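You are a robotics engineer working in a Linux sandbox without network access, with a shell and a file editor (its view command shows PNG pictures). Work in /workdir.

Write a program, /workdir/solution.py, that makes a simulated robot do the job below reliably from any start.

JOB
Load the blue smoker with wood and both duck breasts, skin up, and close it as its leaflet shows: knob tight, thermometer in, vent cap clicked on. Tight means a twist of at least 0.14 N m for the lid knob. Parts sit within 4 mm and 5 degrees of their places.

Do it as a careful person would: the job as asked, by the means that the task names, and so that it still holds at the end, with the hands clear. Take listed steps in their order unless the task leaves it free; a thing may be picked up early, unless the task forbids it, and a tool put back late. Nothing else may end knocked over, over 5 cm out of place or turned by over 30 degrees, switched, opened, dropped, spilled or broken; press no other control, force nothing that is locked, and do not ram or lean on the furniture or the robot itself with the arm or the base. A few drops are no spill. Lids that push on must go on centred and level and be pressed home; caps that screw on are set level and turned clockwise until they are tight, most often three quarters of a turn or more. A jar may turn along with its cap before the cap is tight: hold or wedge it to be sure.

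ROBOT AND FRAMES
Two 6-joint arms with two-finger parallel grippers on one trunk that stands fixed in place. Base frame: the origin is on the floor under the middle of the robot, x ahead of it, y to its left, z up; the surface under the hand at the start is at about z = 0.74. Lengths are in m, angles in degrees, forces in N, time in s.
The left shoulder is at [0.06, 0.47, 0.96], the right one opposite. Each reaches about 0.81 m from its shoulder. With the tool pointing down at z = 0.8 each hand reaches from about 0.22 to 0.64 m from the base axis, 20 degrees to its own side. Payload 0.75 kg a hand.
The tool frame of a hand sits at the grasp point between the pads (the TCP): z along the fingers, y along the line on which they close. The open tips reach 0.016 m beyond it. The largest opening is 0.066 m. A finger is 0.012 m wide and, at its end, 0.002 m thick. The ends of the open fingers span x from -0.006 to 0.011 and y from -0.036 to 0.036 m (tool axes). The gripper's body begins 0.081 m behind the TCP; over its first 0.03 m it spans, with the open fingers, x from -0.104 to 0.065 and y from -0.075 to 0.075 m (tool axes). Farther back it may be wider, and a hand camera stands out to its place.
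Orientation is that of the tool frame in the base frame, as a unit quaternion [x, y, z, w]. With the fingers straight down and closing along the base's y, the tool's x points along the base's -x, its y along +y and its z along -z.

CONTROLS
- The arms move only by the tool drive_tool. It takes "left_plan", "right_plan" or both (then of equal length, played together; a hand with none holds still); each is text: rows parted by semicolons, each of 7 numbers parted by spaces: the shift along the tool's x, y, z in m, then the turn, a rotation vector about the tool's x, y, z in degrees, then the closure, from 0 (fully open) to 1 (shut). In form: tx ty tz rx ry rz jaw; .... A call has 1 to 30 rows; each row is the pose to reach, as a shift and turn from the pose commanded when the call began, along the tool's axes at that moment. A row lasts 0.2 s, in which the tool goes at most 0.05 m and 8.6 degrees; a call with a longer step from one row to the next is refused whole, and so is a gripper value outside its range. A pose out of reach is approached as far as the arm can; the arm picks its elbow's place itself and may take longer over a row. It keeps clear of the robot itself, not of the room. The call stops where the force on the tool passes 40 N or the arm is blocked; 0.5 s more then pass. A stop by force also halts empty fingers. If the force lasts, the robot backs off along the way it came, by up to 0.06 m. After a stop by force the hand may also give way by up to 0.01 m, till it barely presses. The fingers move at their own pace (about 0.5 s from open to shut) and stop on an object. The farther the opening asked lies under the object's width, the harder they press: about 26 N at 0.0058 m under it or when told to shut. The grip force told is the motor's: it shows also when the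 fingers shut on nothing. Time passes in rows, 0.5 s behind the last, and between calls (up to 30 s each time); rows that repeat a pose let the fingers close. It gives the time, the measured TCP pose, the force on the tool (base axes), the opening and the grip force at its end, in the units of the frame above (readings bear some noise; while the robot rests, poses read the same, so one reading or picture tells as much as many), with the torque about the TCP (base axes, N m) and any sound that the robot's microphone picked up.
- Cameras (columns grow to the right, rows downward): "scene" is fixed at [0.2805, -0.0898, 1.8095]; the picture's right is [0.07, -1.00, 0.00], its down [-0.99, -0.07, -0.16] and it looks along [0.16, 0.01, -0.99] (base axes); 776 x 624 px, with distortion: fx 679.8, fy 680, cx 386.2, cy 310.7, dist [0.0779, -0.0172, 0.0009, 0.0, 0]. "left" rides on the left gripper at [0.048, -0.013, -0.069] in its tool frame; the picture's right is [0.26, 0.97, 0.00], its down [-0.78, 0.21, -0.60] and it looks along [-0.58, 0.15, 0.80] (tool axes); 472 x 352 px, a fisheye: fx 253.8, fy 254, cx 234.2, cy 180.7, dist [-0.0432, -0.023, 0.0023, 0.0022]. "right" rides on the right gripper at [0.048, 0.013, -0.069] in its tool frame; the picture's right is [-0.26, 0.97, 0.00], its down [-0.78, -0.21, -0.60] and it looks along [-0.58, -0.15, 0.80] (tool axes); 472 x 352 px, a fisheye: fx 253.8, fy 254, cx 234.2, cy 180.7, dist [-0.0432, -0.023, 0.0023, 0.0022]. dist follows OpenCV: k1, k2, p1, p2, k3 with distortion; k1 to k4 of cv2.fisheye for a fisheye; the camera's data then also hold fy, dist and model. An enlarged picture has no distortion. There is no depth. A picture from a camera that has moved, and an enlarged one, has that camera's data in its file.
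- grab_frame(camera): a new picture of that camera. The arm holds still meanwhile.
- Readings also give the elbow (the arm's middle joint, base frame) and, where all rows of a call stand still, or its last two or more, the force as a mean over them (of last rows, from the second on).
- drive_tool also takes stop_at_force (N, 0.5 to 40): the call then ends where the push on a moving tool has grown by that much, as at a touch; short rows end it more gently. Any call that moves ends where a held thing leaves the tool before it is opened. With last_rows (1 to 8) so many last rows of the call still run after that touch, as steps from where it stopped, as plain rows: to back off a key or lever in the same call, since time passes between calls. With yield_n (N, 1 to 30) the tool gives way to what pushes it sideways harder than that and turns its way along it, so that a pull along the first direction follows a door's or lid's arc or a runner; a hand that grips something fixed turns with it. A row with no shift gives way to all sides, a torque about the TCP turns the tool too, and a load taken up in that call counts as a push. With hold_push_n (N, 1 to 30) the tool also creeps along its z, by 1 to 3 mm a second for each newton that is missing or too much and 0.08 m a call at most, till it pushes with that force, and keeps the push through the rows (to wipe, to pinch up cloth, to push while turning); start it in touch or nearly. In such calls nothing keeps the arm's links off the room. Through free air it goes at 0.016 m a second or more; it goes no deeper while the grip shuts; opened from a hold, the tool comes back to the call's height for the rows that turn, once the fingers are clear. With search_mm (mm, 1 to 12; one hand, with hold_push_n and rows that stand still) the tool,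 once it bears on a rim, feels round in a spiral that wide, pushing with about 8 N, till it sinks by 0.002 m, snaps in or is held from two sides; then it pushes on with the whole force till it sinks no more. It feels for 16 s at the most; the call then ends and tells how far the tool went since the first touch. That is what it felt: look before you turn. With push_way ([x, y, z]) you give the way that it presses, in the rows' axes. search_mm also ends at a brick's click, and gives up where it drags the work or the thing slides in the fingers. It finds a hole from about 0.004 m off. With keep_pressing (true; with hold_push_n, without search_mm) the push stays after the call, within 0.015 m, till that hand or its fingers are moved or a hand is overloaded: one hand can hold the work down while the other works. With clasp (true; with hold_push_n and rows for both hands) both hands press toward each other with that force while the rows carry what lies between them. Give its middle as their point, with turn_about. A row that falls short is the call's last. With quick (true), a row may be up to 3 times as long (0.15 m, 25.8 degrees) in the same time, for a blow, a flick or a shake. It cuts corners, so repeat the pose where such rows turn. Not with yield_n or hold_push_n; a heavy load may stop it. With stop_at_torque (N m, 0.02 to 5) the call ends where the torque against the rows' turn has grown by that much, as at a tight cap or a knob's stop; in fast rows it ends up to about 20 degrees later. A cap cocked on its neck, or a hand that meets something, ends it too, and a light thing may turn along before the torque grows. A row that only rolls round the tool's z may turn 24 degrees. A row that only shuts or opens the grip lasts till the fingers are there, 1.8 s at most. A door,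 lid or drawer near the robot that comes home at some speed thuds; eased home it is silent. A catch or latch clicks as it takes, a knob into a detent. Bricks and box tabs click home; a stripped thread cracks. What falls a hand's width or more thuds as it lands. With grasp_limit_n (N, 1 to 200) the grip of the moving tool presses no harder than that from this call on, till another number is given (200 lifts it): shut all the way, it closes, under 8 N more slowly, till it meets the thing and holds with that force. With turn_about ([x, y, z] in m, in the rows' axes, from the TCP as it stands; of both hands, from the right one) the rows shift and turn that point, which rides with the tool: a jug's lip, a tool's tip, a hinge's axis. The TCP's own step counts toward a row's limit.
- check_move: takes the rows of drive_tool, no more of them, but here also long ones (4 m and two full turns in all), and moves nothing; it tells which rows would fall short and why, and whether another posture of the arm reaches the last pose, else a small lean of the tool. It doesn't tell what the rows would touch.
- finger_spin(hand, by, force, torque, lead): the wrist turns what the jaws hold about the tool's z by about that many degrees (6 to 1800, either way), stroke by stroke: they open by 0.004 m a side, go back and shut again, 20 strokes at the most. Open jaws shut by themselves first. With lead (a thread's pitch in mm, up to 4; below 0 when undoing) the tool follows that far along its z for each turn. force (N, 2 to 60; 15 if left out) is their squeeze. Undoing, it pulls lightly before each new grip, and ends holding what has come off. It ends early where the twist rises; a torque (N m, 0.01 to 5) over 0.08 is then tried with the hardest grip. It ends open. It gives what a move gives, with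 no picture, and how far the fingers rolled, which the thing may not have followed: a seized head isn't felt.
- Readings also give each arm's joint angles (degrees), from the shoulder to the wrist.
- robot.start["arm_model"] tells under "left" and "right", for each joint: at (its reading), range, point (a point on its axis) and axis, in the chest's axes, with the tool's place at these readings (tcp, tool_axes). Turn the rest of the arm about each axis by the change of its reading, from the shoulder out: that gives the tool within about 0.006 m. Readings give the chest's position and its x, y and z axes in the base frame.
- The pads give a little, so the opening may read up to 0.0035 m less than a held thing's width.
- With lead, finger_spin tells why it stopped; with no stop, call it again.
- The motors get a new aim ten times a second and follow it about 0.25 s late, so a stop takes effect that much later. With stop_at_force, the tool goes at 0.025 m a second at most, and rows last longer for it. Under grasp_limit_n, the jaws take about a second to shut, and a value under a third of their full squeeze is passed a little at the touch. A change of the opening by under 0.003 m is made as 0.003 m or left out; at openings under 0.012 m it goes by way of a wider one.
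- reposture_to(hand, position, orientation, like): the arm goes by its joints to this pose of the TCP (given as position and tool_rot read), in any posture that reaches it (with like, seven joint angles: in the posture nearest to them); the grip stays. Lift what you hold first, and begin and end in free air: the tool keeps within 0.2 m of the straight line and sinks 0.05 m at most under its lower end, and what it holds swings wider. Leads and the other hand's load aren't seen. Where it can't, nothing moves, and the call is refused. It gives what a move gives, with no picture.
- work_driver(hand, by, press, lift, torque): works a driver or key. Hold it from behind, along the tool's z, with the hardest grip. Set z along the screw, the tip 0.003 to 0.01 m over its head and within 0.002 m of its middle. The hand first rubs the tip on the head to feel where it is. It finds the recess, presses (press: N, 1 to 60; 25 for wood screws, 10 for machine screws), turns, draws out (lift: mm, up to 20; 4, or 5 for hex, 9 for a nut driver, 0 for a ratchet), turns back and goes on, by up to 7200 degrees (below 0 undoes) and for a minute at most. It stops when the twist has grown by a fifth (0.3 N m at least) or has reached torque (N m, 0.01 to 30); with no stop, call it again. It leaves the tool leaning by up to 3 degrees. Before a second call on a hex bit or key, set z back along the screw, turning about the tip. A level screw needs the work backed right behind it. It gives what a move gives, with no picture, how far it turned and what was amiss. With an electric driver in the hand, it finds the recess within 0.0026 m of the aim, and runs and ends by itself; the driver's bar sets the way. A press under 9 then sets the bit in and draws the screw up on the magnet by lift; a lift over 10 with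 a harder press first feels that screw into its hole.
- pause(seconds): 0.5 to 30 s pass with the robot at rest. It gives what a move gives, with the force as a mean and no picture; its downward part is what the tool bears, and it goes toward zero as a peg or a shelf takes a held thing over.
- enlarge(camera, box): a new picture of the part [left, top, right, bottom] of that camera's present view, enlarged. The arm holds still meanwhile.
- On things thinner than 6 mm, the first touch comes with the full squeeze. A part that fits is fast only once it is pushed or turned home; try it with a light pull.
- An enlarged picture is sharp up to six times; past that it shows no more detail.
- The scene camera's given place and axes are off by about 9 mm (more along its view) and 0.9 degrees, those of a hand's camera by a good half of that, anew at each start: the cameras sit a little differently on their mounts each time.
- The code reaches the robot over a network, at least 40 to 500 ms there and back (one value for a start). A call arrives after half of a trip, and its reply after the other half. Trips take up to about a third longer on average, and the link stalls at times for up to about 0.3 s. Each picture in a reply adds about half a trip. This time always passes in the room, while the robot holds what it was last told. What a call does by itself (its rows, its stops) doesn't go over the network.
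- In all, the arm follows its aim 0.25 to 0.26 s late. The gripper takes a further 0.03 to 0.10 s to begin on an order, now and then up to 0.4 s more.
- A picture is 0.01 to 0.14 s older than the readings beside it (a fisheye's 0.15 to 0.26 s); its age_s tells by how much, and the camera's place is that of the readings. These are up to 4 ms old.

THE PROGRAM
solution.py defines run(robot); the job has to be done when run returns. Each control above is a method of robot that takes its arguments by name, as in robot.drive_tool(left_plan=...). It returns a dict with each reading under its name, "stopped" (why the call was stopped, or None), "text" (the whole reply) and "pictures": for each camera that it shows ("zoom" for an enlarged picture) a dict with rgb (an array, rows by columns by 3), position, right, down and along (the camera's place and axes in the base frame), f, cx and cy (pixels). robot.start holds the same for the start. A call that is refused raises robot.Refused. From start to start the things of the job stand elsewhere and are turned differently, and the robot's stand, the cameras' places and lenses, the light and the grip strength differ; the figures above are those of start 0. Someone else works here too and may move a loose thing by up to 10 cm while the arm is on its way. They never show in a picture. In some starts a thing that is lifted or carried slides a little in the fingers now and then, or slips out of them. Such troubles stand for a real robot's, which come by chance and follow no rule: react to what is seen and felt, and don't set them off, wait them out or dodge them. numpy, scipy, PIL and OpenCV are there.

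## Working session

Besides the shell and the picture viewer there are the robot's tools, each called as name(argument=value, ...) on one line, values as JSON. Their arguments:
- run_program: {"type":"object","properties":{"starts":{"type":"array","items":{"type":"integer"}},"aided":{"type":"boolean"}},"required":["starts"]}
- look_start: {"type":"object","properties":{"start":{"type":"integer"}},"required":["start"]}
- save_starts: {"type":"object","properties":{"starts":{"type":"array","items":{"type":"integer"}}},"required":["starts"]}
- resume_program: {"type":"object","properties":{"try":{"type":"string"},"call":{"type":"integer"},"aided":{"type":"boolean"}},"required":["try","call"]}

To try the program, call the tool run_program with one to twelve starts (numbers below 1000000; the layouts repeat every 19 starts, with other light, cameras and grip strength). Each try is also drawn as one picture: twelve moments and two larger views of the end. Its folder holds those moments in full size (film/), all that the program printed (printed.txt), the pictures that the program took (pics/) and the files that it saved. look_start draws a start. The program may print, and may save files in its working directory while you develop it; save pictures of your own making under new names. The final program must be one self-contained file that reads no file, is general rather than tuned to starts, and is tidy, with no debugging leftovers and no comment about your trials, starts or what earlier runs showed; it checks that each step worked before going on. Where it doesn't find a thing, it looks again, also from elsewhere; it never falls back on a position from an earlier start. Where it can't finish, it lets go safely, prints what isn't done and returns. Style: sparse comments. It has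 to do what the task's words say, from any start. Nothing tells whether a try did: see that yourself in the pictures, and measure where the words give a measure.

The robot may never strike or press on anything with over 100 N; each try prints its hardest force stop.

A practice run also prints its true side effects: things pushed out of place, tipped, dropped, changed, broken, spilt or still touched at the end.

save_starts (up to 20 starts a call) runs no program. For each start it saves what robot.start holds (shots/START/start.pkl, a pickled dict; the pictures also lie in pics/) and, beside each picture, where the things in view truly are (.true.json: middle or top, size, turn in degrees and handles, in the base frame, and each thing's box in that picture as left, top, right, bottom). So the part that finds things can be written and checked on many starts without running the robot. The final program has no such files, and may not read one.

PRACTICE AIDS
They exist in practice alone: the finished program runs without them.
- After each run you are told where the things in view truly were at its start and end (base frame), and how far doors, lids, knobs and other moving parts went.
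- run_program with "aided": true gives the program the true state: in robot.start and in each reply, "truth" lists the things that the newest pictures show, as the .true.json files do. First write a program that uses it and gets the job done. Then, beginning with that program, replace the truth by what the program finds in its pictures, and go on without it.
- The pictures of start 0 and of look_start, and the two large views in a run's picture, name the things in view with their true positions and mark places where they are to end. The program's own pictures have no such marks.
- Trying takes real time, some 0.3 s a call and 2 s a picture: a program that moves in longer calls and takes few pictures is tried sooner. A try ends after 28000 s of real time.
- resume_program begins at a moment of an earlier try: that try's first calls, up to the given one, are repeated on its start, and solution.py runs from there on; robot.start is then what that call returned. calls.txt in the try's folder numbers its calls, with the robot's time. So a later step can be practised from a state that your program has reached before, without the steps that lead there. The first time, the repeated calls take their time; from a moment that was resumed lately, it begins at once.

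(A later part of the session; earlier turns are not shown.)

```bash
cd /workdir; cat src/k_job.py
```

```text
# ---------------------------------------------------------------- making room

TURNS = {"block": (0, 180), "guard": (0, 180), "grid": (0, 180), "knob": range(0, 360, 45), "cap": range(0, 360, 45)}
RIGHTING, FLIPPING = 74, 115  # as far as a hand can tip over next to the table, or with a breast on end


def seats(slot, base, near=None):
    """The poses that fill a slot of a bearer at base, or only the one nearest to a pose."""
    sort, _, y, z = slot
    poses = [base @ flat(0, y, yaw, z) for yaw in TURNS.get(sort, (0,))]
    return poses if near is None else [min(poses, key=lambda T: norm(between(near, T)))]


def all_ways(kind, R, spot):
    return [kind.lying(rz(yaw) @ R, *spot[:3, 3]) for yaw in range(0, 360, 30)]


def righted(thing, T, spot):
    """The poses on a spot in which a thing tipped as at T is turned as far toward upright as a hand can."""
    if thing.sort == "duck":
        turns = [angle * T[:3, 1] for angle in (-FLIPPING, FLIPPING)]
    elif tilt_of(T) > 150:
        turns = [RIGHTING * T[:3, :3] @ rz(a)[:, 0] for a in range(0, 360, 45)]
    else:
        turns = [min(RIGHTING, tilt_of(T)) * unit(np.cross(T[:3, 2], EZ))]
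    return [U for vector in turns for U in all_ways(thing.kind, turn(vector) @ T[:3, :3], spot)]


class Bench(Hands):
    """The pan is too heavy to lift and too far off to load, so it is slid nearer through a cleared lane."""

    bench = home = None

    def choose_bench(self):
        pan = self.things["pan"].place()
        board, grid = (apply(thing.place(), thing.kind.wire)[:, 1] for thing in map(self.things.get, ("board", "grid")))
        start = pan[1, 3]
        y = min(np.clip(grid.max() + 86, 0, 25), board.min() - 84)
        if y - 45 < start < y + 7 and start > -130:
            y = start
        self.bench = flat(298, y, -90)

    def lane(self):
        (x, start), y = self.things["pan"].place()[:2, 3], self.bench[1, 3]
        return Body([box((x - 112, x + 112), (min(y - 80, start), max(y + 76, start + 1)), (TABLE, TABLE + 62)),
                     box((182, max(x, 415)), (y - 80, y + 76), (TABLE, TABLE + 62))]), np.eye(4)

    def delivery(self, thing, spot, layout):
        """What it will cost to bring a thing, or what it bears, from a spot into the smoker."""
        cost, smoker = 0, [(PLATFORM, np.eye(4)), (KINDS["pan"], self.bench)]
        for part in self.things.values():
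            slots = [slot for slot in SLOTS if slot[0] == part.sort]
            if slots and part.rides(thing):
                base = raised(self.bench, 55 * (slots[0][1] == "lid"))
                plan = plan_move(self.arms, part.sort, spot @ inv(thing.place()) @ part.place(),
                                 seats(slots[0], base)[:3], layout + smoker, smoker)
                cost += plan[0] if plan else np.inf
        return cost

    def spots(self, thing, layout, rather_not=()):
        """Free spots on the table near the robot with what they cost, the best first."""
        here, found = thing.place(), []
        yaws = {"guard": (0, -90, 90, 180), "stand": (-90,), "grid": (-90, 90)}.get(thing.sort, (yaw_of(here),))
        for x, y, yaw in itertools.product(range(215, 500 if is_tipped(here) else 440, 15), range(-500, 460, 15), yaws):
            spot = flat(x, y, yaw)
            outline = apply(spot, thing.kind.wire)
            cost = norm((spot - here)[:2, 3]) / 100 + abs(wrap(yaw - yaw_of(here))) / 90
            if outline[:, 0].min() > 200 and self.is_bare(outline):
                gap = min(body.gap_to(apply(inv(T), outline), 40) for body, T in layout)
                if gap > (8 if thing.sort == "guard" else 13):
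                    cost += sum(3 * (body.gap_to(apply(inv(T), outline), 40) < 22) for body, T in rather_not)
                    found.append((cost + ((40 - gap) / 14) ** 2, spot))
        return sorted(found, key=lambda item: item[0])

    def hurdle(self, thing, spot, layout):
        """How high a thing has to be lifted on the straight way to a spot."""
        here = thing.place()
        foot = thing.kind.middle + patch(0, 0, 0, *thing.kind.size[:2] / 2 + 8)
        ends = [apply(T, foot) for T in (here, spot)]
        way = np.linspace(*ends, int(norm(spot[:2, 3] - here[:2, 3]) / 12) + 2)[1:].reshape(-1, 3)
        return max(0, heights(way[way[:, 0] > 185], layout).max() - thing.kind.lowest(here))

    def plan_aside(self, thing, keep_free, movable=(), reserve=False):
        """The best plan to set a thing aside so that it can be fetched later, or None."""
        layout, best, limit = self.layout(thing, *movable), None, 40
        here = thing.place()
        if not (reserve or is_tipped(here) or plan_move(self.arms, thing.sort, here, [here], layout, layout, 80)):
            return None
        loose = [(other.kind, other.place()) for other in movable
                 if clearance(other.kind, other.place(), keep_free) > 12]
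        spots = self.spots(thing, layout + keep_free, loose)
        if is_tipped(here):
            return self.plan_righting(thing, [spot for _, spot in spots[::5]], layout)
        for cost, spot in spots:
            if cost < limit:
                cost += self.hurdle(thing, spot, layout) / 4
            if cost < limit and clearance(thing.kind, spot, layout + keep_free) > 8:
                plan = plan_move(self.arms, thing.sort, None if reserve else here, [spot], layout, layout, limit - cost)
                total = cost + plan[0] + self.delivery(thing, spot, layout) if plan else np.inf
                if total < limit:
                    best, limit = plan, total - 1.5
        return best

    def plan_righting(self, thing, spots, layout):
        """A plan that turns a tipped thing toward upright, or else lays it so that this can be done next."""
        def plan(start, goals):
            return plan_move(self.arms, thing.sort, start, goals, layout, layout, 25)

        T = thing.place()
        direct = thing.sort == "thermometer" and tilt_of(T) < 150  # it can only stand in the lid
        grommet = all_ways(thing.kind, np.eye(3), self.bench @ flat(0, GROMMET, 0, 69))
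        plans = [plan(T, righted(thing, T, spot)) for spot in spots[:30] if not direct]
        if any(plans):
            return min(filter(None, plans), key=lambda option: option[0])
        for spot in spots:
            poses = all_ways(thing.kind, T[:3, :3], spot)
            if plan(T, poses):
                best = plan(T, [U for U in poses if plan(U, grommet if direct else righted(thing, U, spot))])
                if best:
                    return best
        return None

    def clear_lane(self):
        """Takes the next thing out of the pan's way; tells whether there was one."""
        pan, guard, grid = (self.things[name] for name in ("pan", "guard", "grid"))
        small = [thing for thing in self.known() if not thing.parent and not thing.slot
                 and thing.kind.size.max() < (120 if thing.place()[2, 3] < TABLE + 4 else 100)]
        keep_free = [self.lane()]
        in_lane = [thing for thing in small + [grid, guard] if not thing.parent
                   and clearance(thing.kind, thing.place(), keep_free) < (-3 if thing is grid else 10)]
        if guard in in_lane:
            plan = self.plan_aside(guard, keep_free, small, True)
            if plan:
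                keep_free.append((guard.kind, plan[3]))
        for thing in small + in_lane:
            if thing in in_lane or clearance(thing.kind, thing.place(), keep_free) < 10:
                plan = self.plan_aside(thing, keep_free[:1] if thing is guard else keep_free)
                if thing is guard and thing.place()[0, 3] > 500 and (not plan or plan[0] > 9):
                    self.drag(thing, BAR_ENDS, nudge(thing.place(), np.r_[-130, np.zeros(5)]))
                elif plan:
                    self.set_aside(thing, plan)
                elif not self.explored:
                    self.explore()
                else:
                    self.loosen([thing])
                return True
        for thing in small:
            if not is_tipped(thing.place()) and self.delivery(thing, thing.place(), self.layout(thing, pan)) == np.inf:
                plan = self.plan_aside(thing, keep_free)
                if plan:
                    self.set_aside(thing, plan)
                    return True
        return False

    def fetch_pan(self):
        """Does the next step of bringing the pan to where the hands can load it; tells whether there was one."""
        pan = self.things["pan"]
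        (x, y), far = pan.place()[:2, 3], pan.place()[0, 3] > 450
        if far or self.bench is None:
            self.choose_bench()
        goal = self.bench
        if x < goal[0, 3] + 20 and abs(y - goal[1, 3]) < 25 and abs(wrap(yaw_of(pan.place()) + 90)) < 15:
            return False
        if not self.clear_lane():
            if abs(y - goal[1, 3]) > (7 if far else 20):
                board, slant = self.things["board"], 0.15 * abs(y - goal[1, 3])
                nearest = min(x, apply(board.place(), board.kind.wire)[:, 0].max() + 118) if far else goal[0, 3]
                self.drag(pan, LONG_WALLS, flat(np.clip(nearest, x - slant, x + slant), goal[1, 3], -90))
            else:
                self.drag(pan, SHORT_WALLS[52 if self.things["grid"].slot else 42], goal)
        return True

    def stand_is_home(self, shift, spin):
        if self.home is None:
            return True
        miss = between(self.things["stand"].place(), self.home)
        return norm(miss[:2]) < shift and abs(miss[5]) < spin

    def return_stand(self):
        """Carries the stand round the smoker toward where it stood, or shoves it the last bit that no grip allows.

        Tells whether it could be brought any nearer.
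        """
        stand, pan = self.things["stand"], self.things["pan"]
        here, layout, home = stand.place(), self.layout(stand), self.home
        yaw = yaw_of(home) + np.clip(wrap(yaw_of(pan.place()) - yaw_of(home), 180), -16, 16)
        shifts = itertools.product(range(-60, 120, 4), range(-160, 161, 20))
        for shift in sorted(shifts, key=lambda shift: np.hypot(shift[0], 3 * shift[1])):
            spot = flat(*home[:2, 3] + shift, yaw)
            way = between(here, spot)
            if clearance(stand.kind, spot, layout) < 1 or norm(way) < 8:
                continue
            if -80 < way[0] < -6 and abs(way[1]) < 11 and abs(way[5]) < 12:
                plan = plan_drag(self.arms, stand, behind("stand", 90 if here[0, 1] < 0 else 270), spot, layout)
                if plan:
                    self.shove(stand, *plan, beyond=15)
                    return True
            if stand.kind.gap(spot, pan.kind, pan.place(), 50) > 47:
                plan = plan_move(self.arms, "stand", here, [spot], layout, layout, 8)
                if plan:
                    side = pan.place()[1, 3] + np.clip(here[1, 3] - pan.place()[1, 3], -140, 140)
                    self.set_aside(stand, plan, [(T[0, 3], side) for T in (here, spot)])
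                    return True
        return False

    def loosen(self, things):
        """Pushes one of some things straight along the table to where a hand can fetch it."""
        options = []
        for thing in things:
            here, layout = thing.place(), self.layout(thing)
            if thing.sort not in PUSHES or tilt_of(here) > 5 or here[2, 3] > TABLE + 2:
                continue
            for distance, heading in itertools.product((25, 50, 80), PUSHES[thing.sort][2]):
                track = [here @ pose(s * rz(heading)[:, 0]) for s in np.linspace(8, distance, 8)]
                if (all(clearance(thing.kind, T, layout) > 3 for T in track)
                        and self.room_at(apply(track[-1], thing.kind.wire)) > 5):
                    options.append((self.delivery(thing, track[-1], layout) + distance / 10, thing, heading, track[-1]))
        for cost, thing, heading, goal in sorted(options, key=lambda option: option[0]):
            plan = cost < np.inf and plan_drag(self.arms, thing, behind(thing.sort, heading), goal, self.layout(thing))
            if plan:
                return self.shove(thing, *plan)
        raise Trouble(f"no hand can move the {things[0].sort}")

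    def move_aside(self, things):
        """Brings one of some things to where a hand can fetch it."""
        for thing in things:
            plan = self.plan_aside(thing, [])
            if plan:
                return self.set_aside(thing, plan)
        return self.loosen(things)

    def lay_flat(self):
        """Takes a wide part off what it has fallen on; tells whether there was one that a hand could move."""
        for thing in filter(Thing.is_propped, self.known()):
            layout = self.layout(thing)
            spots = [T for parent, T in filter(None, [thing.origin])
                     if not parent and T[2, 3] < TABLE + 4 and clearance(thing.kind, T, layout) > 3]
            plan = plan_move(self.arms, thing.sort, thing.place(), spots, layout, layout) or self.plan_aside(thing, [])
            if plan:
                self.set_aside(thing, plan)
                return True
        return False

    def free_hand(self, arm):
        """Puts down what a hand still holds: where it was, on a free spot or else right below."""
        thing = arm.held
        if thing:
            with suppress(Trouble):
                self.grip(arm, thing)
                self.put(arm, *thing.origin)
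        if arm.held:
            with suppress(Trouble):
                self.grip(arm, thing)
                layout = self.layout(thing)
                for _, spot in self.spots(thing, layout):
                    T = spot @ arm.hold.T
                    if strain(arm, T) + crowding(T, arm.hold.release, thing.kind, spot, layout) < 6:
                        self.put(arm, None, spot)
                        break
        if arm.held:
            with suppress(Trouble):
                while arm.width > arm.hold.least and arm.creep(raised(arm.place(), -8), learn=False)[2] > -5:
                    pass
            self.mislay(thing)
            arm.held = None
        if arm.jaw == 1:
            arm.open(max(arm.width + 7, arm.hold.release))


# ---------------------------------------------------------------- the job

class Job(Bench):
    latest, tight, presses, twists, returns = None, False, 0, 0, 0

    def open_slots(self):
        return [slot for slot in SLOTS if all(thing.slot != slot for thing in self.things.values())]

    def strays(self):
        """The things that lie in or on the smoker but not in their places."""
        pan = self.things["pan"]
        return [thing for thing in self.known() if not thing.slot and thing is not pan
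                and (abs(apply(inv(pan.place()) @ thing.place(), thing.kind.middle)) < pan.kind.high + 200 * EZ).all()]

    def load(self, slot):
        """Brings the part that is easiest to fetch into a slot, or first to where a hand can fetch it."""
        bearer = self.things[slot[1]]
        strays, plans = self.strays(), []
        parts = [thing for thing in strays or self.known() if thing.sort == slot[0] and not thing.slot]
        if strays:
            parts = sorted(parts, key=lambda thing: norm((thing.place() - seats(slot, bearer.place())[0])[:2, 3]))[:1]
        for thing in parts:
            goals = seats(slot, bearer.place(), thing.place() if thing.parent is bearer else None)
            if is_tipped(thing.place()):
                goals = [goals[0] @ pose(R=rz(a)) for a in range(0, 360, 30) if thing.sort == "thermometer"]
            layout, ribs = self.layout(thing), (RIBS, self.things["pan"].place())
            plan = plan_move(self.arms, thing.sort, thing.place(), goals, layout + [ribs], layout)
            if plan:
                plans.append((plan, thing))
        if not parts and not strays:
            for thing in self.things.values():
                thing.sought = False
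            raise Trouble(f"the {slot[0]} is nowhere to be seen")
        if not plans:
            stand = self.things["stand"]
            return self.move_aside([stand if thing.rides(stand) else thing for thing in parts + strays])
        (_, arm, hold, goal), thing = min(plans, key=lambda item: item[0][0])
        goal, sighting = inv(bearer.place()) @ goal, inv(self.scene_camera()) @ bearer.place()
        self.grasp(arm, thing, hold)
        self.put(arm, bearer, goal)
        thing.tries, self.latest = thing.tries + 1, thing.sort
        if thing.sort == "lid":
            self.close(thing, bearer, slot[3], sighting)
        thing.slot = slot

    def close(self, lid, pan, z, sighting):
        """Checks the lid against where the pan was seen before; it then stands for the whole smoker."""
        self.park_arms()
        lid.rest(None, TABLE + z, 3, 1.5)
        shot = self.zoom(apply(lid.place(), lid.kind.wire), 25)
        self.locate(shot, self.scene_camera, ["scene"], lid)
        T = self.scene_camera() @ sighting
        trace("CLOSE", (lid.place() - T)[:3, 3]); keep(shot); audit(self, lid, pan)  # DEV
        if 3.5 < norm((lid.place() - T)[:2, 3]) < 12 and lid.tries < 4:  # further off, the whole smoker was moved
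            pan.attach(None, flat(*T[:2, 3], yaw_of(T)), [0.3, 0.3, 0.3, 0.1, 0.1, 0.2])
            lid.rest(pan, z, 0.5, 0.3)
            raise Trouble("the lid sits askew")
        lid.kind = CLOSED
        pan.attach(lid, flat(0, 0, 0, -z), [0.7, 0.7, 0.2, 0.1, 0.1, 0.4])

    def inspect(self):
        """Measures the parts last put in; one that is off its place has to be put in again."""
        root = self.things[self.things["pan"].blocks[-1]]
        parts = [thing for thing in self.known() if thing.sort == self.latest and thing.slot and thing is not root]
        shot = self.zoom(apply(root.place(), root.kind.wire), 25)
        self.belief.blur(root.name, [1.5, 1.5, 0, 0, 0, 0.7])
        self.locate(shot, self.scene_camera, ["scene"], root, 0.3)
        for thing in [thing for thing in parts if self.in_view(shot, thing) > 0.3]:
            self.belief.blur(thing.name, [2, 2, 0, 0, 0, 1.5])
            seen = self.locate(shot, self.scene_camera, ["scene"], thing, min(0.4, thing.wanted()))
            T = self.belief[thing.name]
            shift = np.hypot(T[0, 3], T[1, 3] - thing.slot[2])
            spin = abs(wrap(yaw_of(T), 180)) * (thing.sort not in ROUND)
            trace("INSPECT", thing.name, round(seen, 2), T[:3, 3], round(shift, 1), round(spin, 1)); audit(self, thing, thing.parent)  # DEV
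            if not seen or shift > min(3.6, 2.3 + 0.3 * thing.tries) or spin > min(4.5, 2.9 + 0.4 * thing.tries):
                print(f"The {thing.sort} is {shift:.1f} mm and {spin:.1f} degrees off its place.")
                thing.slot = None
                if not seen:
                    thing.lose()
        keep(shot)  # DEV

    def tighten(self):
        """Runs the knob down in long strokes, then turns it on in small steps until the twist is enough."""
        knob = self.things["knob"]
        knob.attach(knob.parent, flat(0, 0, 0, 42), [0.3, 0.3, 1.5, 0.2, 0.2, 1])
        arm, hold = plan_touch(self.arms, knob, KNOB_RIM, self.layout(knob))
        self.enclose(arm, knob, hold)
        arm.relax()
        for _ in range(9):
            arm.roll(-150 - arm.q[5], 20)
            self.grip(arm, knob)
            if not arm.roll(280, 10, stop_at_torque=0.1):
                trace("STROKE stop", arm.q[5], arm.twist())  # DEV
                self.grip(arm, knob)
                for _ in range(15):
                    arm.roll(1.5, 2)
                    trace("  twist", round(arm.q[5], 1), round(arm.twist(), 2))  # DEV
                    if arm.twist() > 0.3:
                        self.tight = True
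                        break
            arm.open(hold.opening)
            if self.tight:
                knob.rest(knob.parent, 40, 0.3, 1)
                self.arms[0].clicked = self.arms[1].clicked = False  # the next click will be the cap's
                return self.rise(arm, 930)
        raise Trouble("the knob does not get tight")

    def snapped(self):
        return any(arm.clicked for arm in self.arms)

    def snap(self):
        """Presses the cap home with the shut fingers."""
        cap = self.things["cap"]
        arm, hold = plan_touch(self.arms, cap, CAP_TOP, self.layout(cap))
        aim = self.approach(arm, cap, hold)
        arm.shut(200)
        arm.go(aim(5), 8)
        arm.settle(aim(5))
        arm.creep(aim(), learn=False)
        for force, deeper in ((10, 0), (16, 0), (23, 0), (30, 0), (30, 5), (30, 12)):
            arm.press(force)
            if deeper and not self.snapped():
                with suppress(Stopped):
                    arm.open(7)
                    arm.creep(raised(arm.place(), -deeper), learn=False)
            if self.snapped():
                cap.rest(cap.parent, 40, 0.3, 1)
                break
        self.rise(arm, 930)

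    def square_dial(self):
        """Turns the thermometer in its grommet until its dial reads the right way round."""
        dial = self.things["thermometer"]
        arm, hold = plan_touch(self.arms, dial, DIAL_RIM, self.layout(dial))
        self.enclose(arm, dial, hold)
        angle = yaw_of(self.belief[dial.name])
        arm.roll(np.clip(arm.q[5], -150 - min(angle, 0), 150 - max(angle, 0)) - arm.q[5], 20)
        self.grip(arm, dial)
        arm.roll(angle, 5, stop_at_torque=0.2)
        arm.open(hold.opening)
        self.belief.value[dial.name] = self.belief[dial.name] @ pose(R=rz(-angle))
        self.rise(arm, 930)

    def step(self):
        """Looks at the table and does what is next; tells whether there was anything to do."""
        for arm in self.arms:
            if not arm.calibrated:
                self.calibrate(arm)
        self.survey()
        if self.home is None and self.things["stand"].origin:
            self.home = self.things["stand"].origin[1]
        if self.lay_flat():
            return True
        if self.latest and not any(map(Thing.is_propped, self.strays())):
            self.inspect()
        slots = self.open_slots()
        save_state(self, slots[:1])  # DEV
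        if not self.things["lid"].slot and self.fetch_pan():
            return True
        if self.things["knob"].slot and not self.tight:
            self.tighten()
        elif self.things["cap"].slot and self.presses < (1 if self.snapped() else 4):
            self.snap()
            self.presses += 1
        elif slots:
            self.load(slots[0])
        elif self.twists < 3 and abs(yaw_of(self.belief["thermometer"])) > 3.3:
            self.twists += 1
            self.square_dial()
        elif self.returns < 7 and not self.stand_is_home(46, 28):
            self.returns += 1
            return self.return_stand()
        else:
            return False
        return True

    def left_to_do(self):
        return ([f"put in the {slot[0]}" for slot in self.open_slots()]
                + ["tighten the knob"] * (not self.tight) + ["click the cap on"] * (not self.snapped())
                + ["put the stand back"] * (not self.stand_is_home(50, 30)))


def do_job(job):
    failures = 0
    for _ in range(80):
        try:
            if not job.step():
                break
            failures = 0
        except Exception as trouble:
            print(f"Setback: {trouble}.")
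            trace("!!!", trouble, "" if isinstance(trouble, Trouble) else "BUG " + __import__("traceback").format_exc())  # DEV
            failures += 1
            busy = [arm for arm in job.arms if arm.hold and not arm.parked]
            for arm in job.arms:
                with suppress(Exception):
                    job.free_hand(arm)
            for arm in busy:
                arm.hold.cost += 1.5
                if failures == 3:  # the fault may lie in what was learnt about this arm
                    with suppress(Exception):
                        job.park_arms()
                        arm.forget()
            if failures > 6:
                break
    with suppress(Exception):
        job.park_arms()
    print("Not done: " + ", ".join(job.left_to_do()) + "." if job.left_to_do() else "The smoker is loaded and closed.")
```

```bash
cd /workdir; cat src/h_plan.py src/i_hands.py
```

```text
# ---------------------------------------------------------------- grasps and places

class Hold:
    """The tool's pose on a thing, with the fingertips at a point."""

    def __init__(self, point, R, width, room, cost):
        self.point, self.T, self.cost = point, pose(point - R @ TIP, R), cost
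        self.width, self.opening, self.release = width, min(OPEN, width + 2 * room), min(OPEN, width + 7)
        self.least = max(1.2, min(width - 4, 0.8 * width))
        self.note = round(yaw_of(R @ DOWN)), round(tilt_of(R @ DOWN)), room  # DEV


def holds(point, widths, lean, tilts=(0,), rooms=(8, 4.5), cost=0):
    """Holds for each direction of the closing line in widths that lean by up to lean and reach down to a point."""
    return [Hold(point + 4.8 * abs(ry(a)[0, 2]) * EZ, rz(yaw) @ rx(tilt) @ ry(-a) @ DOWN, width, room,
                 cost + (a / 20) ** 2 + (tilt / 4) ** 2 + (room < 7))
            for yaw, width in widths.items() for a in range(-(lean // 10) * 5, lean + 1, 5)
            for tilt in tilts for room in rooms]


def coaxial(z):
    """Holds from which the last joint alone turns a knob or dial."""
    turns = [rz(yaw) @ DOWN for yaw in range(0, 360, 15)]
    return [Hold(R @ TIP + (16 + z) * EZ, R, 36, room, room < 7) for R in turns for room in (8, 4.5)]


def slanted(z, widths, step=10):
    """Holds through a point of a thing's axis from all sides, for when it has tipped over."""
    turns = [(rz(yaw) @ ry(a) @ DOWN, width) for yaw, width in widths.items() for a in range(-175, 180, step)]
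    return [Hold(z * EZ + 3 * R[:, 2], R, width, 7, 0) for R, width in turns]


@lru_cache(None)
def behind(sort, heading):
    """Holds with both fingers just behind a thing, to push it toward a heading in its own frame."""
    (z, width, _), kind, back = PUSHES[sort], KINDS[sort], -rz(heading)[:, 0]
    rear, choices = (kind.wire[kind.wire[:, 2] > z - 4] @ back).max() + 2.5, []
    for a, b, yaw in itertools.product(range(-15, 41 if sort == "grid" else 31, 5), range(-20, 21, 5), (90, 270)):
        R = rz(heading + 90) @ rx(a) @ ry(b) @ rz(yaw) @ DOWN
        hand = apply(pose(z * EZ - R @ TIP, R), hand_body(width).wire)
        overhang = -(hand[hand[:, 2] < kind.high[2] + 3] @ back).min()
        if overhang < 40:
            choices.append(Hold((rear + overhang) * back + z * EZ, R, width, 0, (tilt_of(R @ DOWN) / 20) ** 2))
    return choices


def all_round(width, step=15):
    return dict.fromkeys(range(0, 360, step), width)


SIDEWAYS = 0, -3, 3, -6, 6
BLOCK_WIDTHS, DUCK_WIDTHS = {-3: 26.5, 87: 30.3, 177: 26.5, 267: 30.3}, {0: 50, 180: 50}
HOLDS = {
    "block": holds((0, 0, 3.5), BLOCK_WIDTHS, 30) + holds((0, 0, 7.5), BLOCK_WIDTHS, 30, cost=3),
    "duck": holds((0, 0, 4), DUCK_WIDTHS, 40, SIDEWAYS) + holds((0, 0, 10.2), DUCK_WIDTHS, 40, cost=14),
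    "guard": holds((0, 0, 28.5), {90: 12, 270: 12}, 45, SIDEWAYS, (10,)),
    "grid": holds((0, 0, 10), {0: 3, 180: 3}, 45, SIDEWAYS, (10,)),
    "lid": holds((0, 0, 42), all_round(6), 35, rooms=(10,)),
    "knob": coaxial(13) + holds((0, 0, 13), all_round(36, 30), 25, cost=4),
    "cap": holds((0, 0, 5), all_round(24), 0) + holds((0, 0, 5), all_round(24, 30), 25, cost=4),
    "thermometer": holds((0, 0, 41), all_round(36), 0) + holds((0, 0, 41), all_round(36, 30), 25, cost=4),
    "stand": holds((0, 0, 18), {0: 44, 180: 44}, 40),
}
SLANTED = {"block": slanted(8.5, BLOCK_WIDTHS), "cap": slanted(8.5, all_round(24, 45)),
           "knob": slanted(19, all_round(36, 45)), "thermometer": slanted(44.5, all_round(36, 45)),
           "duck": slanted(12, DUCK_WIDTHS, 5)}
KNOB_RIM, DIAL_RIM = coaxial(13), coaxial(41)
CAP_TOP = holds((0, 0, 17), all_round(0), 0, rooms=(17,))
LONG_WALLS = [hold for x in (-66.5, 66.5) for hold in holds((x, 0, 49.5), {90: 3, 270: 3}, 45, SIDEWAYS, (8,))]
SHORT_WALLS = {z: [hold for y in (-101.5, 101.5) for hold in holds((0, y, z), {0: 3, 180: 3}, 30, SIDEWAYS, (7,))]
               for z in (42, 52)}
BAR_ENDS = [hold for y in (-43, 43) for hold in holds((0, y, 28.5), {90: 12, 270: 12}, 45, SIDEWAYS, (10,))]
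# The height and opening of the fingers and the headings for pushing a thing.
PUSHES = {"stand": (22, 40, (90, 270)), "grid": (18, 24, (90, 270)), "duck": (11, 16, (0, 180)),
          "block": (7, 12, range(0, 360, 90)), "knob": (16, 14, range(0, 360, 45))}


def strain(arm, T):
    """What a tool pose costs for being near the end of the arm's reach."""
    q = ik(arm.side, T) if T[2, 2] < -0.33 else None
    if q is None or q[1] > 69 or q[2] < 41 or q[4] < 14 or q[4] > 115 or abs(q[5]) > 162:
        return np.inf
    return (np.maximum(0, [(q[1] - 64) / 3, (65 - q[2]) / 12, (30 - q[4]) / 10, (abs(q[5]) - 140) / 15]) ** 2).sum()


def crowding(T, width, kind, place, layout):
    """What a tool pose costs for being near the thing it takes and those around."""
    hand = hand_body(round(width))
    if hand.lowest(T) < TABLE + 2 or HOUSING.lowest(T) < TABLE + 8:
        return np.inf
    gap = clearance(hand, T, layout, 8)
    if gap < 2 or hand.gap(T, kind, place, 2) < 1:
        return np.inf
    return (8 - gap) ** 2 / 10 + (14 - hand.gap(T, PLATFORM, np.eye(4), 14)) ** 2 / 25  # the arm shuns its own base


def plan_move(arms, sort, start, goals, before, after, limit=40.0):
    """The cheapest (cost, arm, hold, goal) that takes a thing from start to one of the goals, or None."""
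    kind, options, best, picks = KINDS[sort], [], None, {}
    tipped = start is not None and is_tipped(start)

    def effort(arm, T):
        return strain(arm, T) + tipped * ((tilt_of(T @ pose(R=DOWN)) / 30) ** 2 + (20 * T[2, 1]) ** 2)

    for arm, hold in itertools.product(arms, SLANTED.get(sort, []) if tipped else HOLDS[sort]):
        cost = hold.cost + (effort(arm, start @ hold.T) if start is not None else 0)
        if cost < limit:
            options += [(cost + effort(arm, goal @ hold.T), arm, hold, goal) for goal in goals
                        if abs((goal @ hold.T)[2, 1]) < 0.2]
    for cost, arm, hold, goal in sorted(options, key=lambda option: option[0]):
        if cost >= limit:
            break
        if start is not None:
            if hold not in picks:
                picks[hold] = crowding(start @ hold.T, hold.opening, kind, start, before)
            cost += picks[hold]
        if cost < limit:
            cost += crowding(goal @ hold.T, hold.release, kind, goal, after)
        if cost < limit - 0.2 and (start is None or arm.path(*(raised(T @ hold.T, 70) for T in (start, goal)), 60)):
            best, limit = (cost, arm, hold, goal), cost - 0.3
    return best


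def plan_touch(arms, thing, choices, layout):
    """The best (arm, hold) for working on a thing where it is."""
    def cost(option):
        arm, hold = option
        T = thing.place() @ hold.T
        return hold.cost + strain(arm, T) + (8 - clearance(hand_body(round(hold.opening)), T, layout, 8)) ** 2 / 10

    best = min(itertools.product(arms, choices), key=cost)
    if cost(best) == np.inf:
        raise Trouble(f"no hand reaches the {thing.sort}")
    return best


def plan_drag(arms, thing, choices, goal, layout):
    """The (arm, hold, pose) that slides a thing farthest toward a goal with the least strain, or None."""
    start, options, best, limit = thing.place(), [], None, np.inf
    way = between(start, goal)
    for arm, hold in itertools.product(arms, choices):
        worst = 0
        for share in np.linspace(0, 1, 13):
            worst = max(worst, strain(arm, nudge(start, share * way) @ hold.T))
            if worst == np.inf:
                break
            pushing = (start[:3, :3] @ hold.point)[:2] @ way[:2] < 0
            if share * norm(way[:2]) > 15 or share == 1:
                cost = hold.cost / 2 + worst + 3 * worst ** 2 + 2 * pushing + 25 * (1 - share)
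                options.append((cost, arm, hold, nudge(start, share * way)))
    for cost, arm, hold, end in sorted(options, key=lambda option: option[0]):
        for T in (start, end):
            if cost < limit:
                cost += crowding(T @ hold.T, hold.opening, thing.kind, T, layout)
        if cost < limit:
            best, limit = (arm, hold, end), cost
    return best


# ---------------------------------------------------------------- handling

WEIGHTS = {"pan": 12, "lid": 4.6, "guard": 1.8, "duck": 1.6, "stand": 1.3, "grid": 0.7}  # N
GRIPS = {"duck": 5, "cap": 3}  # N; anything else takes the full grip
DEPTHS = {"guard": 17, "grid": 15.5, "lid": 7, "knob": 8, "cap": 10.5, "thermometer": 34}  # from first touch to seat
RESTS = {"block": 7, "guard": 5, "duck": 7, "knob": 4.2, "cap": 5.2, "thermometer": 17}  # higher is not in the seat
LEVEL = {"grid": 3.2, "lid": 2.6}  # the most tilt in the seat
UNGUIDED, PEGS = ("block", "guard", "duck"), ("knob", "thermometer")


class Hands(Survey):
    """Taking, carrying, sliding and setting down."""

    def confirm(self, arm, thing):
        """Checks a thing from close by; if glare hides it time and again, the scene camera's word has to do."""
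        self.belief.blur(thing.name, [0.4, 0.4, 0, 0, 0, 0.4])
        if not self.look(arm, thing)[thing] and thing.misses < 2 and self.in_view(self.shot, thing) > 0.1:
            thing.misses += 1
            raise Trouble(f"the {thing.sort} is not where it was")

    def approach(self, arm, thing, hold):
        """Brings the open hand over a thing; returns what gives the tool pose at a height above the hold."""
        def aim(height=0.0):
            return raised(thing.place() @ hold.T, height)

        trace("GRASP", thing.name, arm.name, hold.note, thing.place()[:3, 3])  # DEV
        planned, arm.hold = thing.place(), hold
        arm.jump(arm.over(aim(), max(915, aim(90)[2, 3])))
        arm.open()
        self.belief.blur(thing.name, np.multiply([2, 2, 5, 3, 3, 1], thing.is_propped()))
        self.look(arm)
        arm.jaw = 1 - hold.opening / OPEN
        for height in (55, 22):
            arm.go(aim(height))
            self.confirm(arm, thing)
            if norm(between(planned, thing.place())[:3 if thing.sort in ROUND else 6]) > 20:
                raise Trouble(f"the {thing.sort} stands otherwise than planned")
        return aim

    def enclose(self, arm, thing, hold):
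        aim = self.approach(arm, thing, hold)
        arm.go(aim(7), 8)
        arm.settle(aim(7), 1.0)
        if arm.creep(aim())[2] < -4.5:
            for other in HOLDS.get(thing.sort, []):
                other.cost += abs(other.T[:3, 1] @ hold.T[:3, 1])
            raise Trouble(f"the fingers meet something beside the {thing.sort}")
        arm.settle(aim())
        self.look(arm, thing); audit(self, thing, None); trace("  grasp miss", between(aim(), arm.place()))  # DEV

    def grip(self, arm, thing):
        most = arm.hold.width + (7 if thing.sort == "pan" else 3)
        arm.shut(GRIPS.get(thing.sort, 200))
        if arm.width > most and thing.sort in GRIPS:  # a light grip stalls if the fingertips rub on something
            arm.creep(raised(arm.place(), 2.5))
            arm.shut(GRIPS[thing.sort])
        if not arm.hold.least < arm.width < most:
            raise Trouble(f"the fingers closed to {arm.width:.0f} mm on the {thing.sort}")

    def grasp(self, arm, thing, hold):
        self.enclose(arm, thing, hold)
        self.grip(arm, thing)
        if not (thing.origin and thing.is_propped()):
            thing.origin = thing.parent, self.belief[thing.name]
        thing.misses = 0
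        relative = inv(arm.place()) @ thing.place()
        relative[1, 3] -= apply(relative, hold.point)[1]
        thing.attach(arm, relative, [1.2, 1, 1.2, 1.5, 2, 1.5])
        arm.held = thing

    def mislay(self, thing):
        """Notes that a thing has to be sought somewhere below where it was."""
        T = thing.place()
        floor = heights(apply(T, [thing.kind.middle]), self.layout(thing))[0]
        thing.attach(None, raised(T, floor - thing.kind.lowest(T)), [5] * 6)
        thing.lose()

    def let_go(self, arm, parent, z, shift=2.0, spin=2.0):
        thing, arm.held = arm.held, None
        if parent or tilt_of(thing.place()) < 10:
            thing.rest(parent, z, shift, spin)
        else:
            self.mislay(thing)
        arm.relax()
        arm.open(arm.hold.release)
        ways = [raised(arm.place(), height) for height in (50, 35, 20)]
        arm.go(next((T for T in ways if arm.joints_for(T) is not None), ways[-1]), 12)
        if thing.found:
            self.look(arm, thing)
            audit(self, thing, thing.parent)  # DEV

    def check_load(self, arm, *things):
        """Looks at how the held thing sits, and at some other things."""
        thing = arm.held
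        if arm.width < arm.hold.least:
            raise Trouble(f"the {thing.sort} slipped out")
        self.belief.blur(thing.name, [0.25, 0.1, 0.25, 0.3, 0.5, 0.2])
        shares = self.look(arm, *things)
        if things and thing.kind.size.max() > 100:
            audit(self, thing, things[0])  # DEV
            for other, share in self.look_from_above(thing, *things).items():
                shares[other] += share
        for other in things:
            if not shares[other] and self.in_view(self.shot, other) > 0.3:
                other.misses += 1
                raise Trouble(f"the {other.sort} is not where it was")
        if things and not shares[thing] and not thing.by_feel:  # it gets one fresh grip
            thing.by_feel = True
            raise Trouble(f"the {thing.sort} is not seen in the hand")
        return shares[thing]

    def carry(self, arm, goal, margin):
        """Takes the held thing to a tool pose, as low as what stands on the way allows."""
        thing, start = arm.held, arm.place()
        layout, hand = self.layout(thing), hand_body(round(arm.width))

        def is_clear(tool):
            T = tool @ self.belief[thing.name]
            points = apply(T, thing.kind.wire)
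            return (clearance(thing.kind, T, layout, margin) >= margin and clearance(hand, tool, layout, 14) >= 14
                    and (points[:, 2].min() > TABLE + 50 or self.room_at(points) > 15))

        for z in max(start[2, 3], goal[2, 3]) + np.arange(0, 150, 12):
            path = arm.path(at_height(start, z), at_height(goal, z))
            if path and all(is_clear(arm.place(q)) for q in path):
                if z > start[2, 3] + 2:
                    arm.go(at_height(start, z), 15)
                arm.go(at_height(goal, z), 20)
                if z > goal[2, 3] + 2:
                    arm.go(goal, 12)
                return
        raise Trouble(f"there is no way for the {thing.sort}")

    def hover(self, arm, aim, parent, height, via=()):
        """Lifts the held thing and brings it over its place, by way of some points as far as they are in reach."""
        thing = arm.held
        arm.load = -WEIGHTS.get(thing.sort, 0) * EZ
        arm.go(raised(arm.place(), 22), 8)
        margin = 14 if self.check_load(arm) else 35
        for point in via:
            stop = nudge(aim(height), np.r_[point - (aim() @ self.belief[thing.name])[:2, 3], np.zeros(4)])
            if strain(arm, stop) < np.inf:
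                self.carry(arm, stop, margin)
        self.carry(arm, aim(height), margin)
        if parent:
            self.belief.blur(parent.blocks[-1], [0.4, 0.4, 0, 0, 0, 0.2])
        for _ in range(3):
            self.check_load(arm, *[parent] * bool(parent))
            audit(self, thing, parent)  # DEV
            miss = between(arm.place(), aim(height))
            if norm(miss[:2]) < 2.5 and norm(miss[3:]) < 1.5:
                break
            arm.go(aim(height), 8)

    def line_up(self, arm, aim, parent, height):
        """Brings the held thing closely over its place."""
        foot = self.belief[arm.held.name][:3, 3]
        if norm((aim(height) - arm.place())[:3, 3]) > 5:
            arm.go(aim(height), 10)
        for _ in range(3):
            arm.settle(aim(height), point=foot)
            self.check_load(arm, parent)
            audit(self, arm.held, parent)  # DEV
            if norm(between(arm.place() @ pose(foot), aim(height) @ pose(foot))[[0, 1, 5]]) < 0.9:
                break

    def lower(self, arm, aim, height, stir=0.0, end=-2.5):
        """Sets the held thing down from a height above its place, feeling for it; tells how high it came to rest."""
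        foot = self.belief[arm.held.name][:3, 3]
        if stir:
            arm.creep(aim(height - 3), foot, learn=False)
            height -= 11
            miss = arm.creep(aim(height), foot, stir, learn=False)
            trace("  stirred to", round(height, 1), "miss", miss)  # DEV
            if miss[2] < -4:
                return height - miss[2]
        levels, step = np.linspace(height, end, int((height - end) / 6 + 2.6), retstep=True)
        rest = np.inf
        for height in levels[1:]:
            last, rest = rest, height - arm.creep(aim(height), foot, learn=False)[2]
            trace("  lowered to", round(height, 1), "rest", round(rest, 1), between(arm.place() @ pose(foot), aim(height) @ pose(foot)))  # DEV
            if rest > height + 4 and rest > last + 0.6 * step:
                break
        return rest

    def seat(self, arm, aim, parent):
        """Lowers the held thing into its seat, feeling for the way in."""
        sort = arm.held.sort
        depth, peg = DEPTHS.get(sort, 0), sort in PEGS
        gap = depth + 4.5 + peg if depth else 7
        if sort == "guard":  # its skirts have to pass the ledges first
            self.line_up(arm, aim, parent, 48)
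            self.lower(arm, aim, 48, end=gap + 2)
        for stir in (2, 3.5, 2.5, 4.5, 3):
            self.line_up(arm, aim, parent, gap)
            rest = self.lower(arm, aim, gap, stir * (sort not in PEGS + UNGUIDED))
            trace("REST", sort, rest)  # DEV
            if peg and rest > 3:
                arm.press(6, **{"search_mm": 4} if rest > depth - 5 - depth / 10 else {})
                rest = (arm.place() - aim())[2, 3]
                trace("REST after search", rest)  # DEV
            if sort in LEVEL and rest < 5.5:
                self.belief.blur(arm.held.name, [2] * 6)
                self.look(arm)
                trace("LEVEL", sort, round(rest, 1), turn_of(arm.held.place())[:2], round(tilt_of(arm.held.place()), 1)); audit(self, arm.held, parent)  # DEV
                if rest < 4.8 and tilt_of(arm.held.place()) < LEVEL[sort] - 0.4 * rest:
                    return
            elif rest < RESTS.get(sort, 0):
                if sort in UNGUIDED:
                    self.line_up(arm, aim, parent, max(rest, 0) + 0.5)
                return
            self.belief.blur(parent.blocks[-1], [1, 1, 0, 0, 0, 0.5])
        raise Trouble(f"the {sort} does not go into its seat")

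    def put(self, arm, parent, goal, via=()):
        """Carries the held thing to a pose on the table or on another thing and lets it go there."""
        thing = arm.held

        def aim(above=0.0):
            return raised((parent.place() @ goal if parent else goal) @ inv(self.belief[thing.name]), above)

        miss = between(arm.place(), aim())
        if parent and thing.sort in UNGUIDED and norm(miss[:3]) < 9 and norm(miss[3:]) < 12:
            self.check_load(arm, parent)
            self.line_up(arm, aim, parent, 2)
        elif parent:
            self.hover(arm, aim, parent, max(parent.kind.size[2] + 15 - goal[2, 3], 20))
            self.seat(arm, aim, parent)
        else:
            self.hover(arm, aim, None, 22, via)
            self.lower(arm, aim, 22)
        self.let_go(arm, parent, goal[2, 3])

    def set_aside(self, thing, plan, via=()):
        _, arm, hold, goal = plan
        self.grasp(arm, thing, hold)
        self.put(arm, None, goal, via)

    def drag(self, thing, choices, goal):
        plan = plan_drag(self.arms, thing, choices, goal, self.layout(thing))
        if not plan:
            raise Trouble(f"no hand can slide the {thing.sort}")
        arm, hold, end = plan
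        self.grasp(arm, thing, hold)
        aim = end @ inv(self.belief[thing.name])
        arm.load = unit(arm.place()[:3, 3] - aim[:3, 3]) * WEIGHTS[thing.sort]
        with suppress(Trouble):
            way = between(arm.place(), aim)
            if norm(way[:2]) > 40:
                arm.go(nudge(aim, -way * 25 / norm(way[:2])), 10)
            arm.go(aim, 6)
        self.let_go(arm, None, TABLE, 5, 4)

    def shove(self, thing, arm, hold, end, beyond=3):
        """Slides a light thing with the fingers behind it, aiming beyond the end since the arm trails."""
        aim = self.approach(arm, thing, hold)
        arm.go(aim(), 6)
        arm.go(pose(beyond * unit((end - thing.place())[:3, 3])) @ end @ hold.T, 4)
        thing.attach(None, end, [3, 3, 0.3, 0.2, 0.2, 5])
        arm.go(arm.over(arm.place(), TABLE + 120), 10)
        self.look(arm, thing)
```

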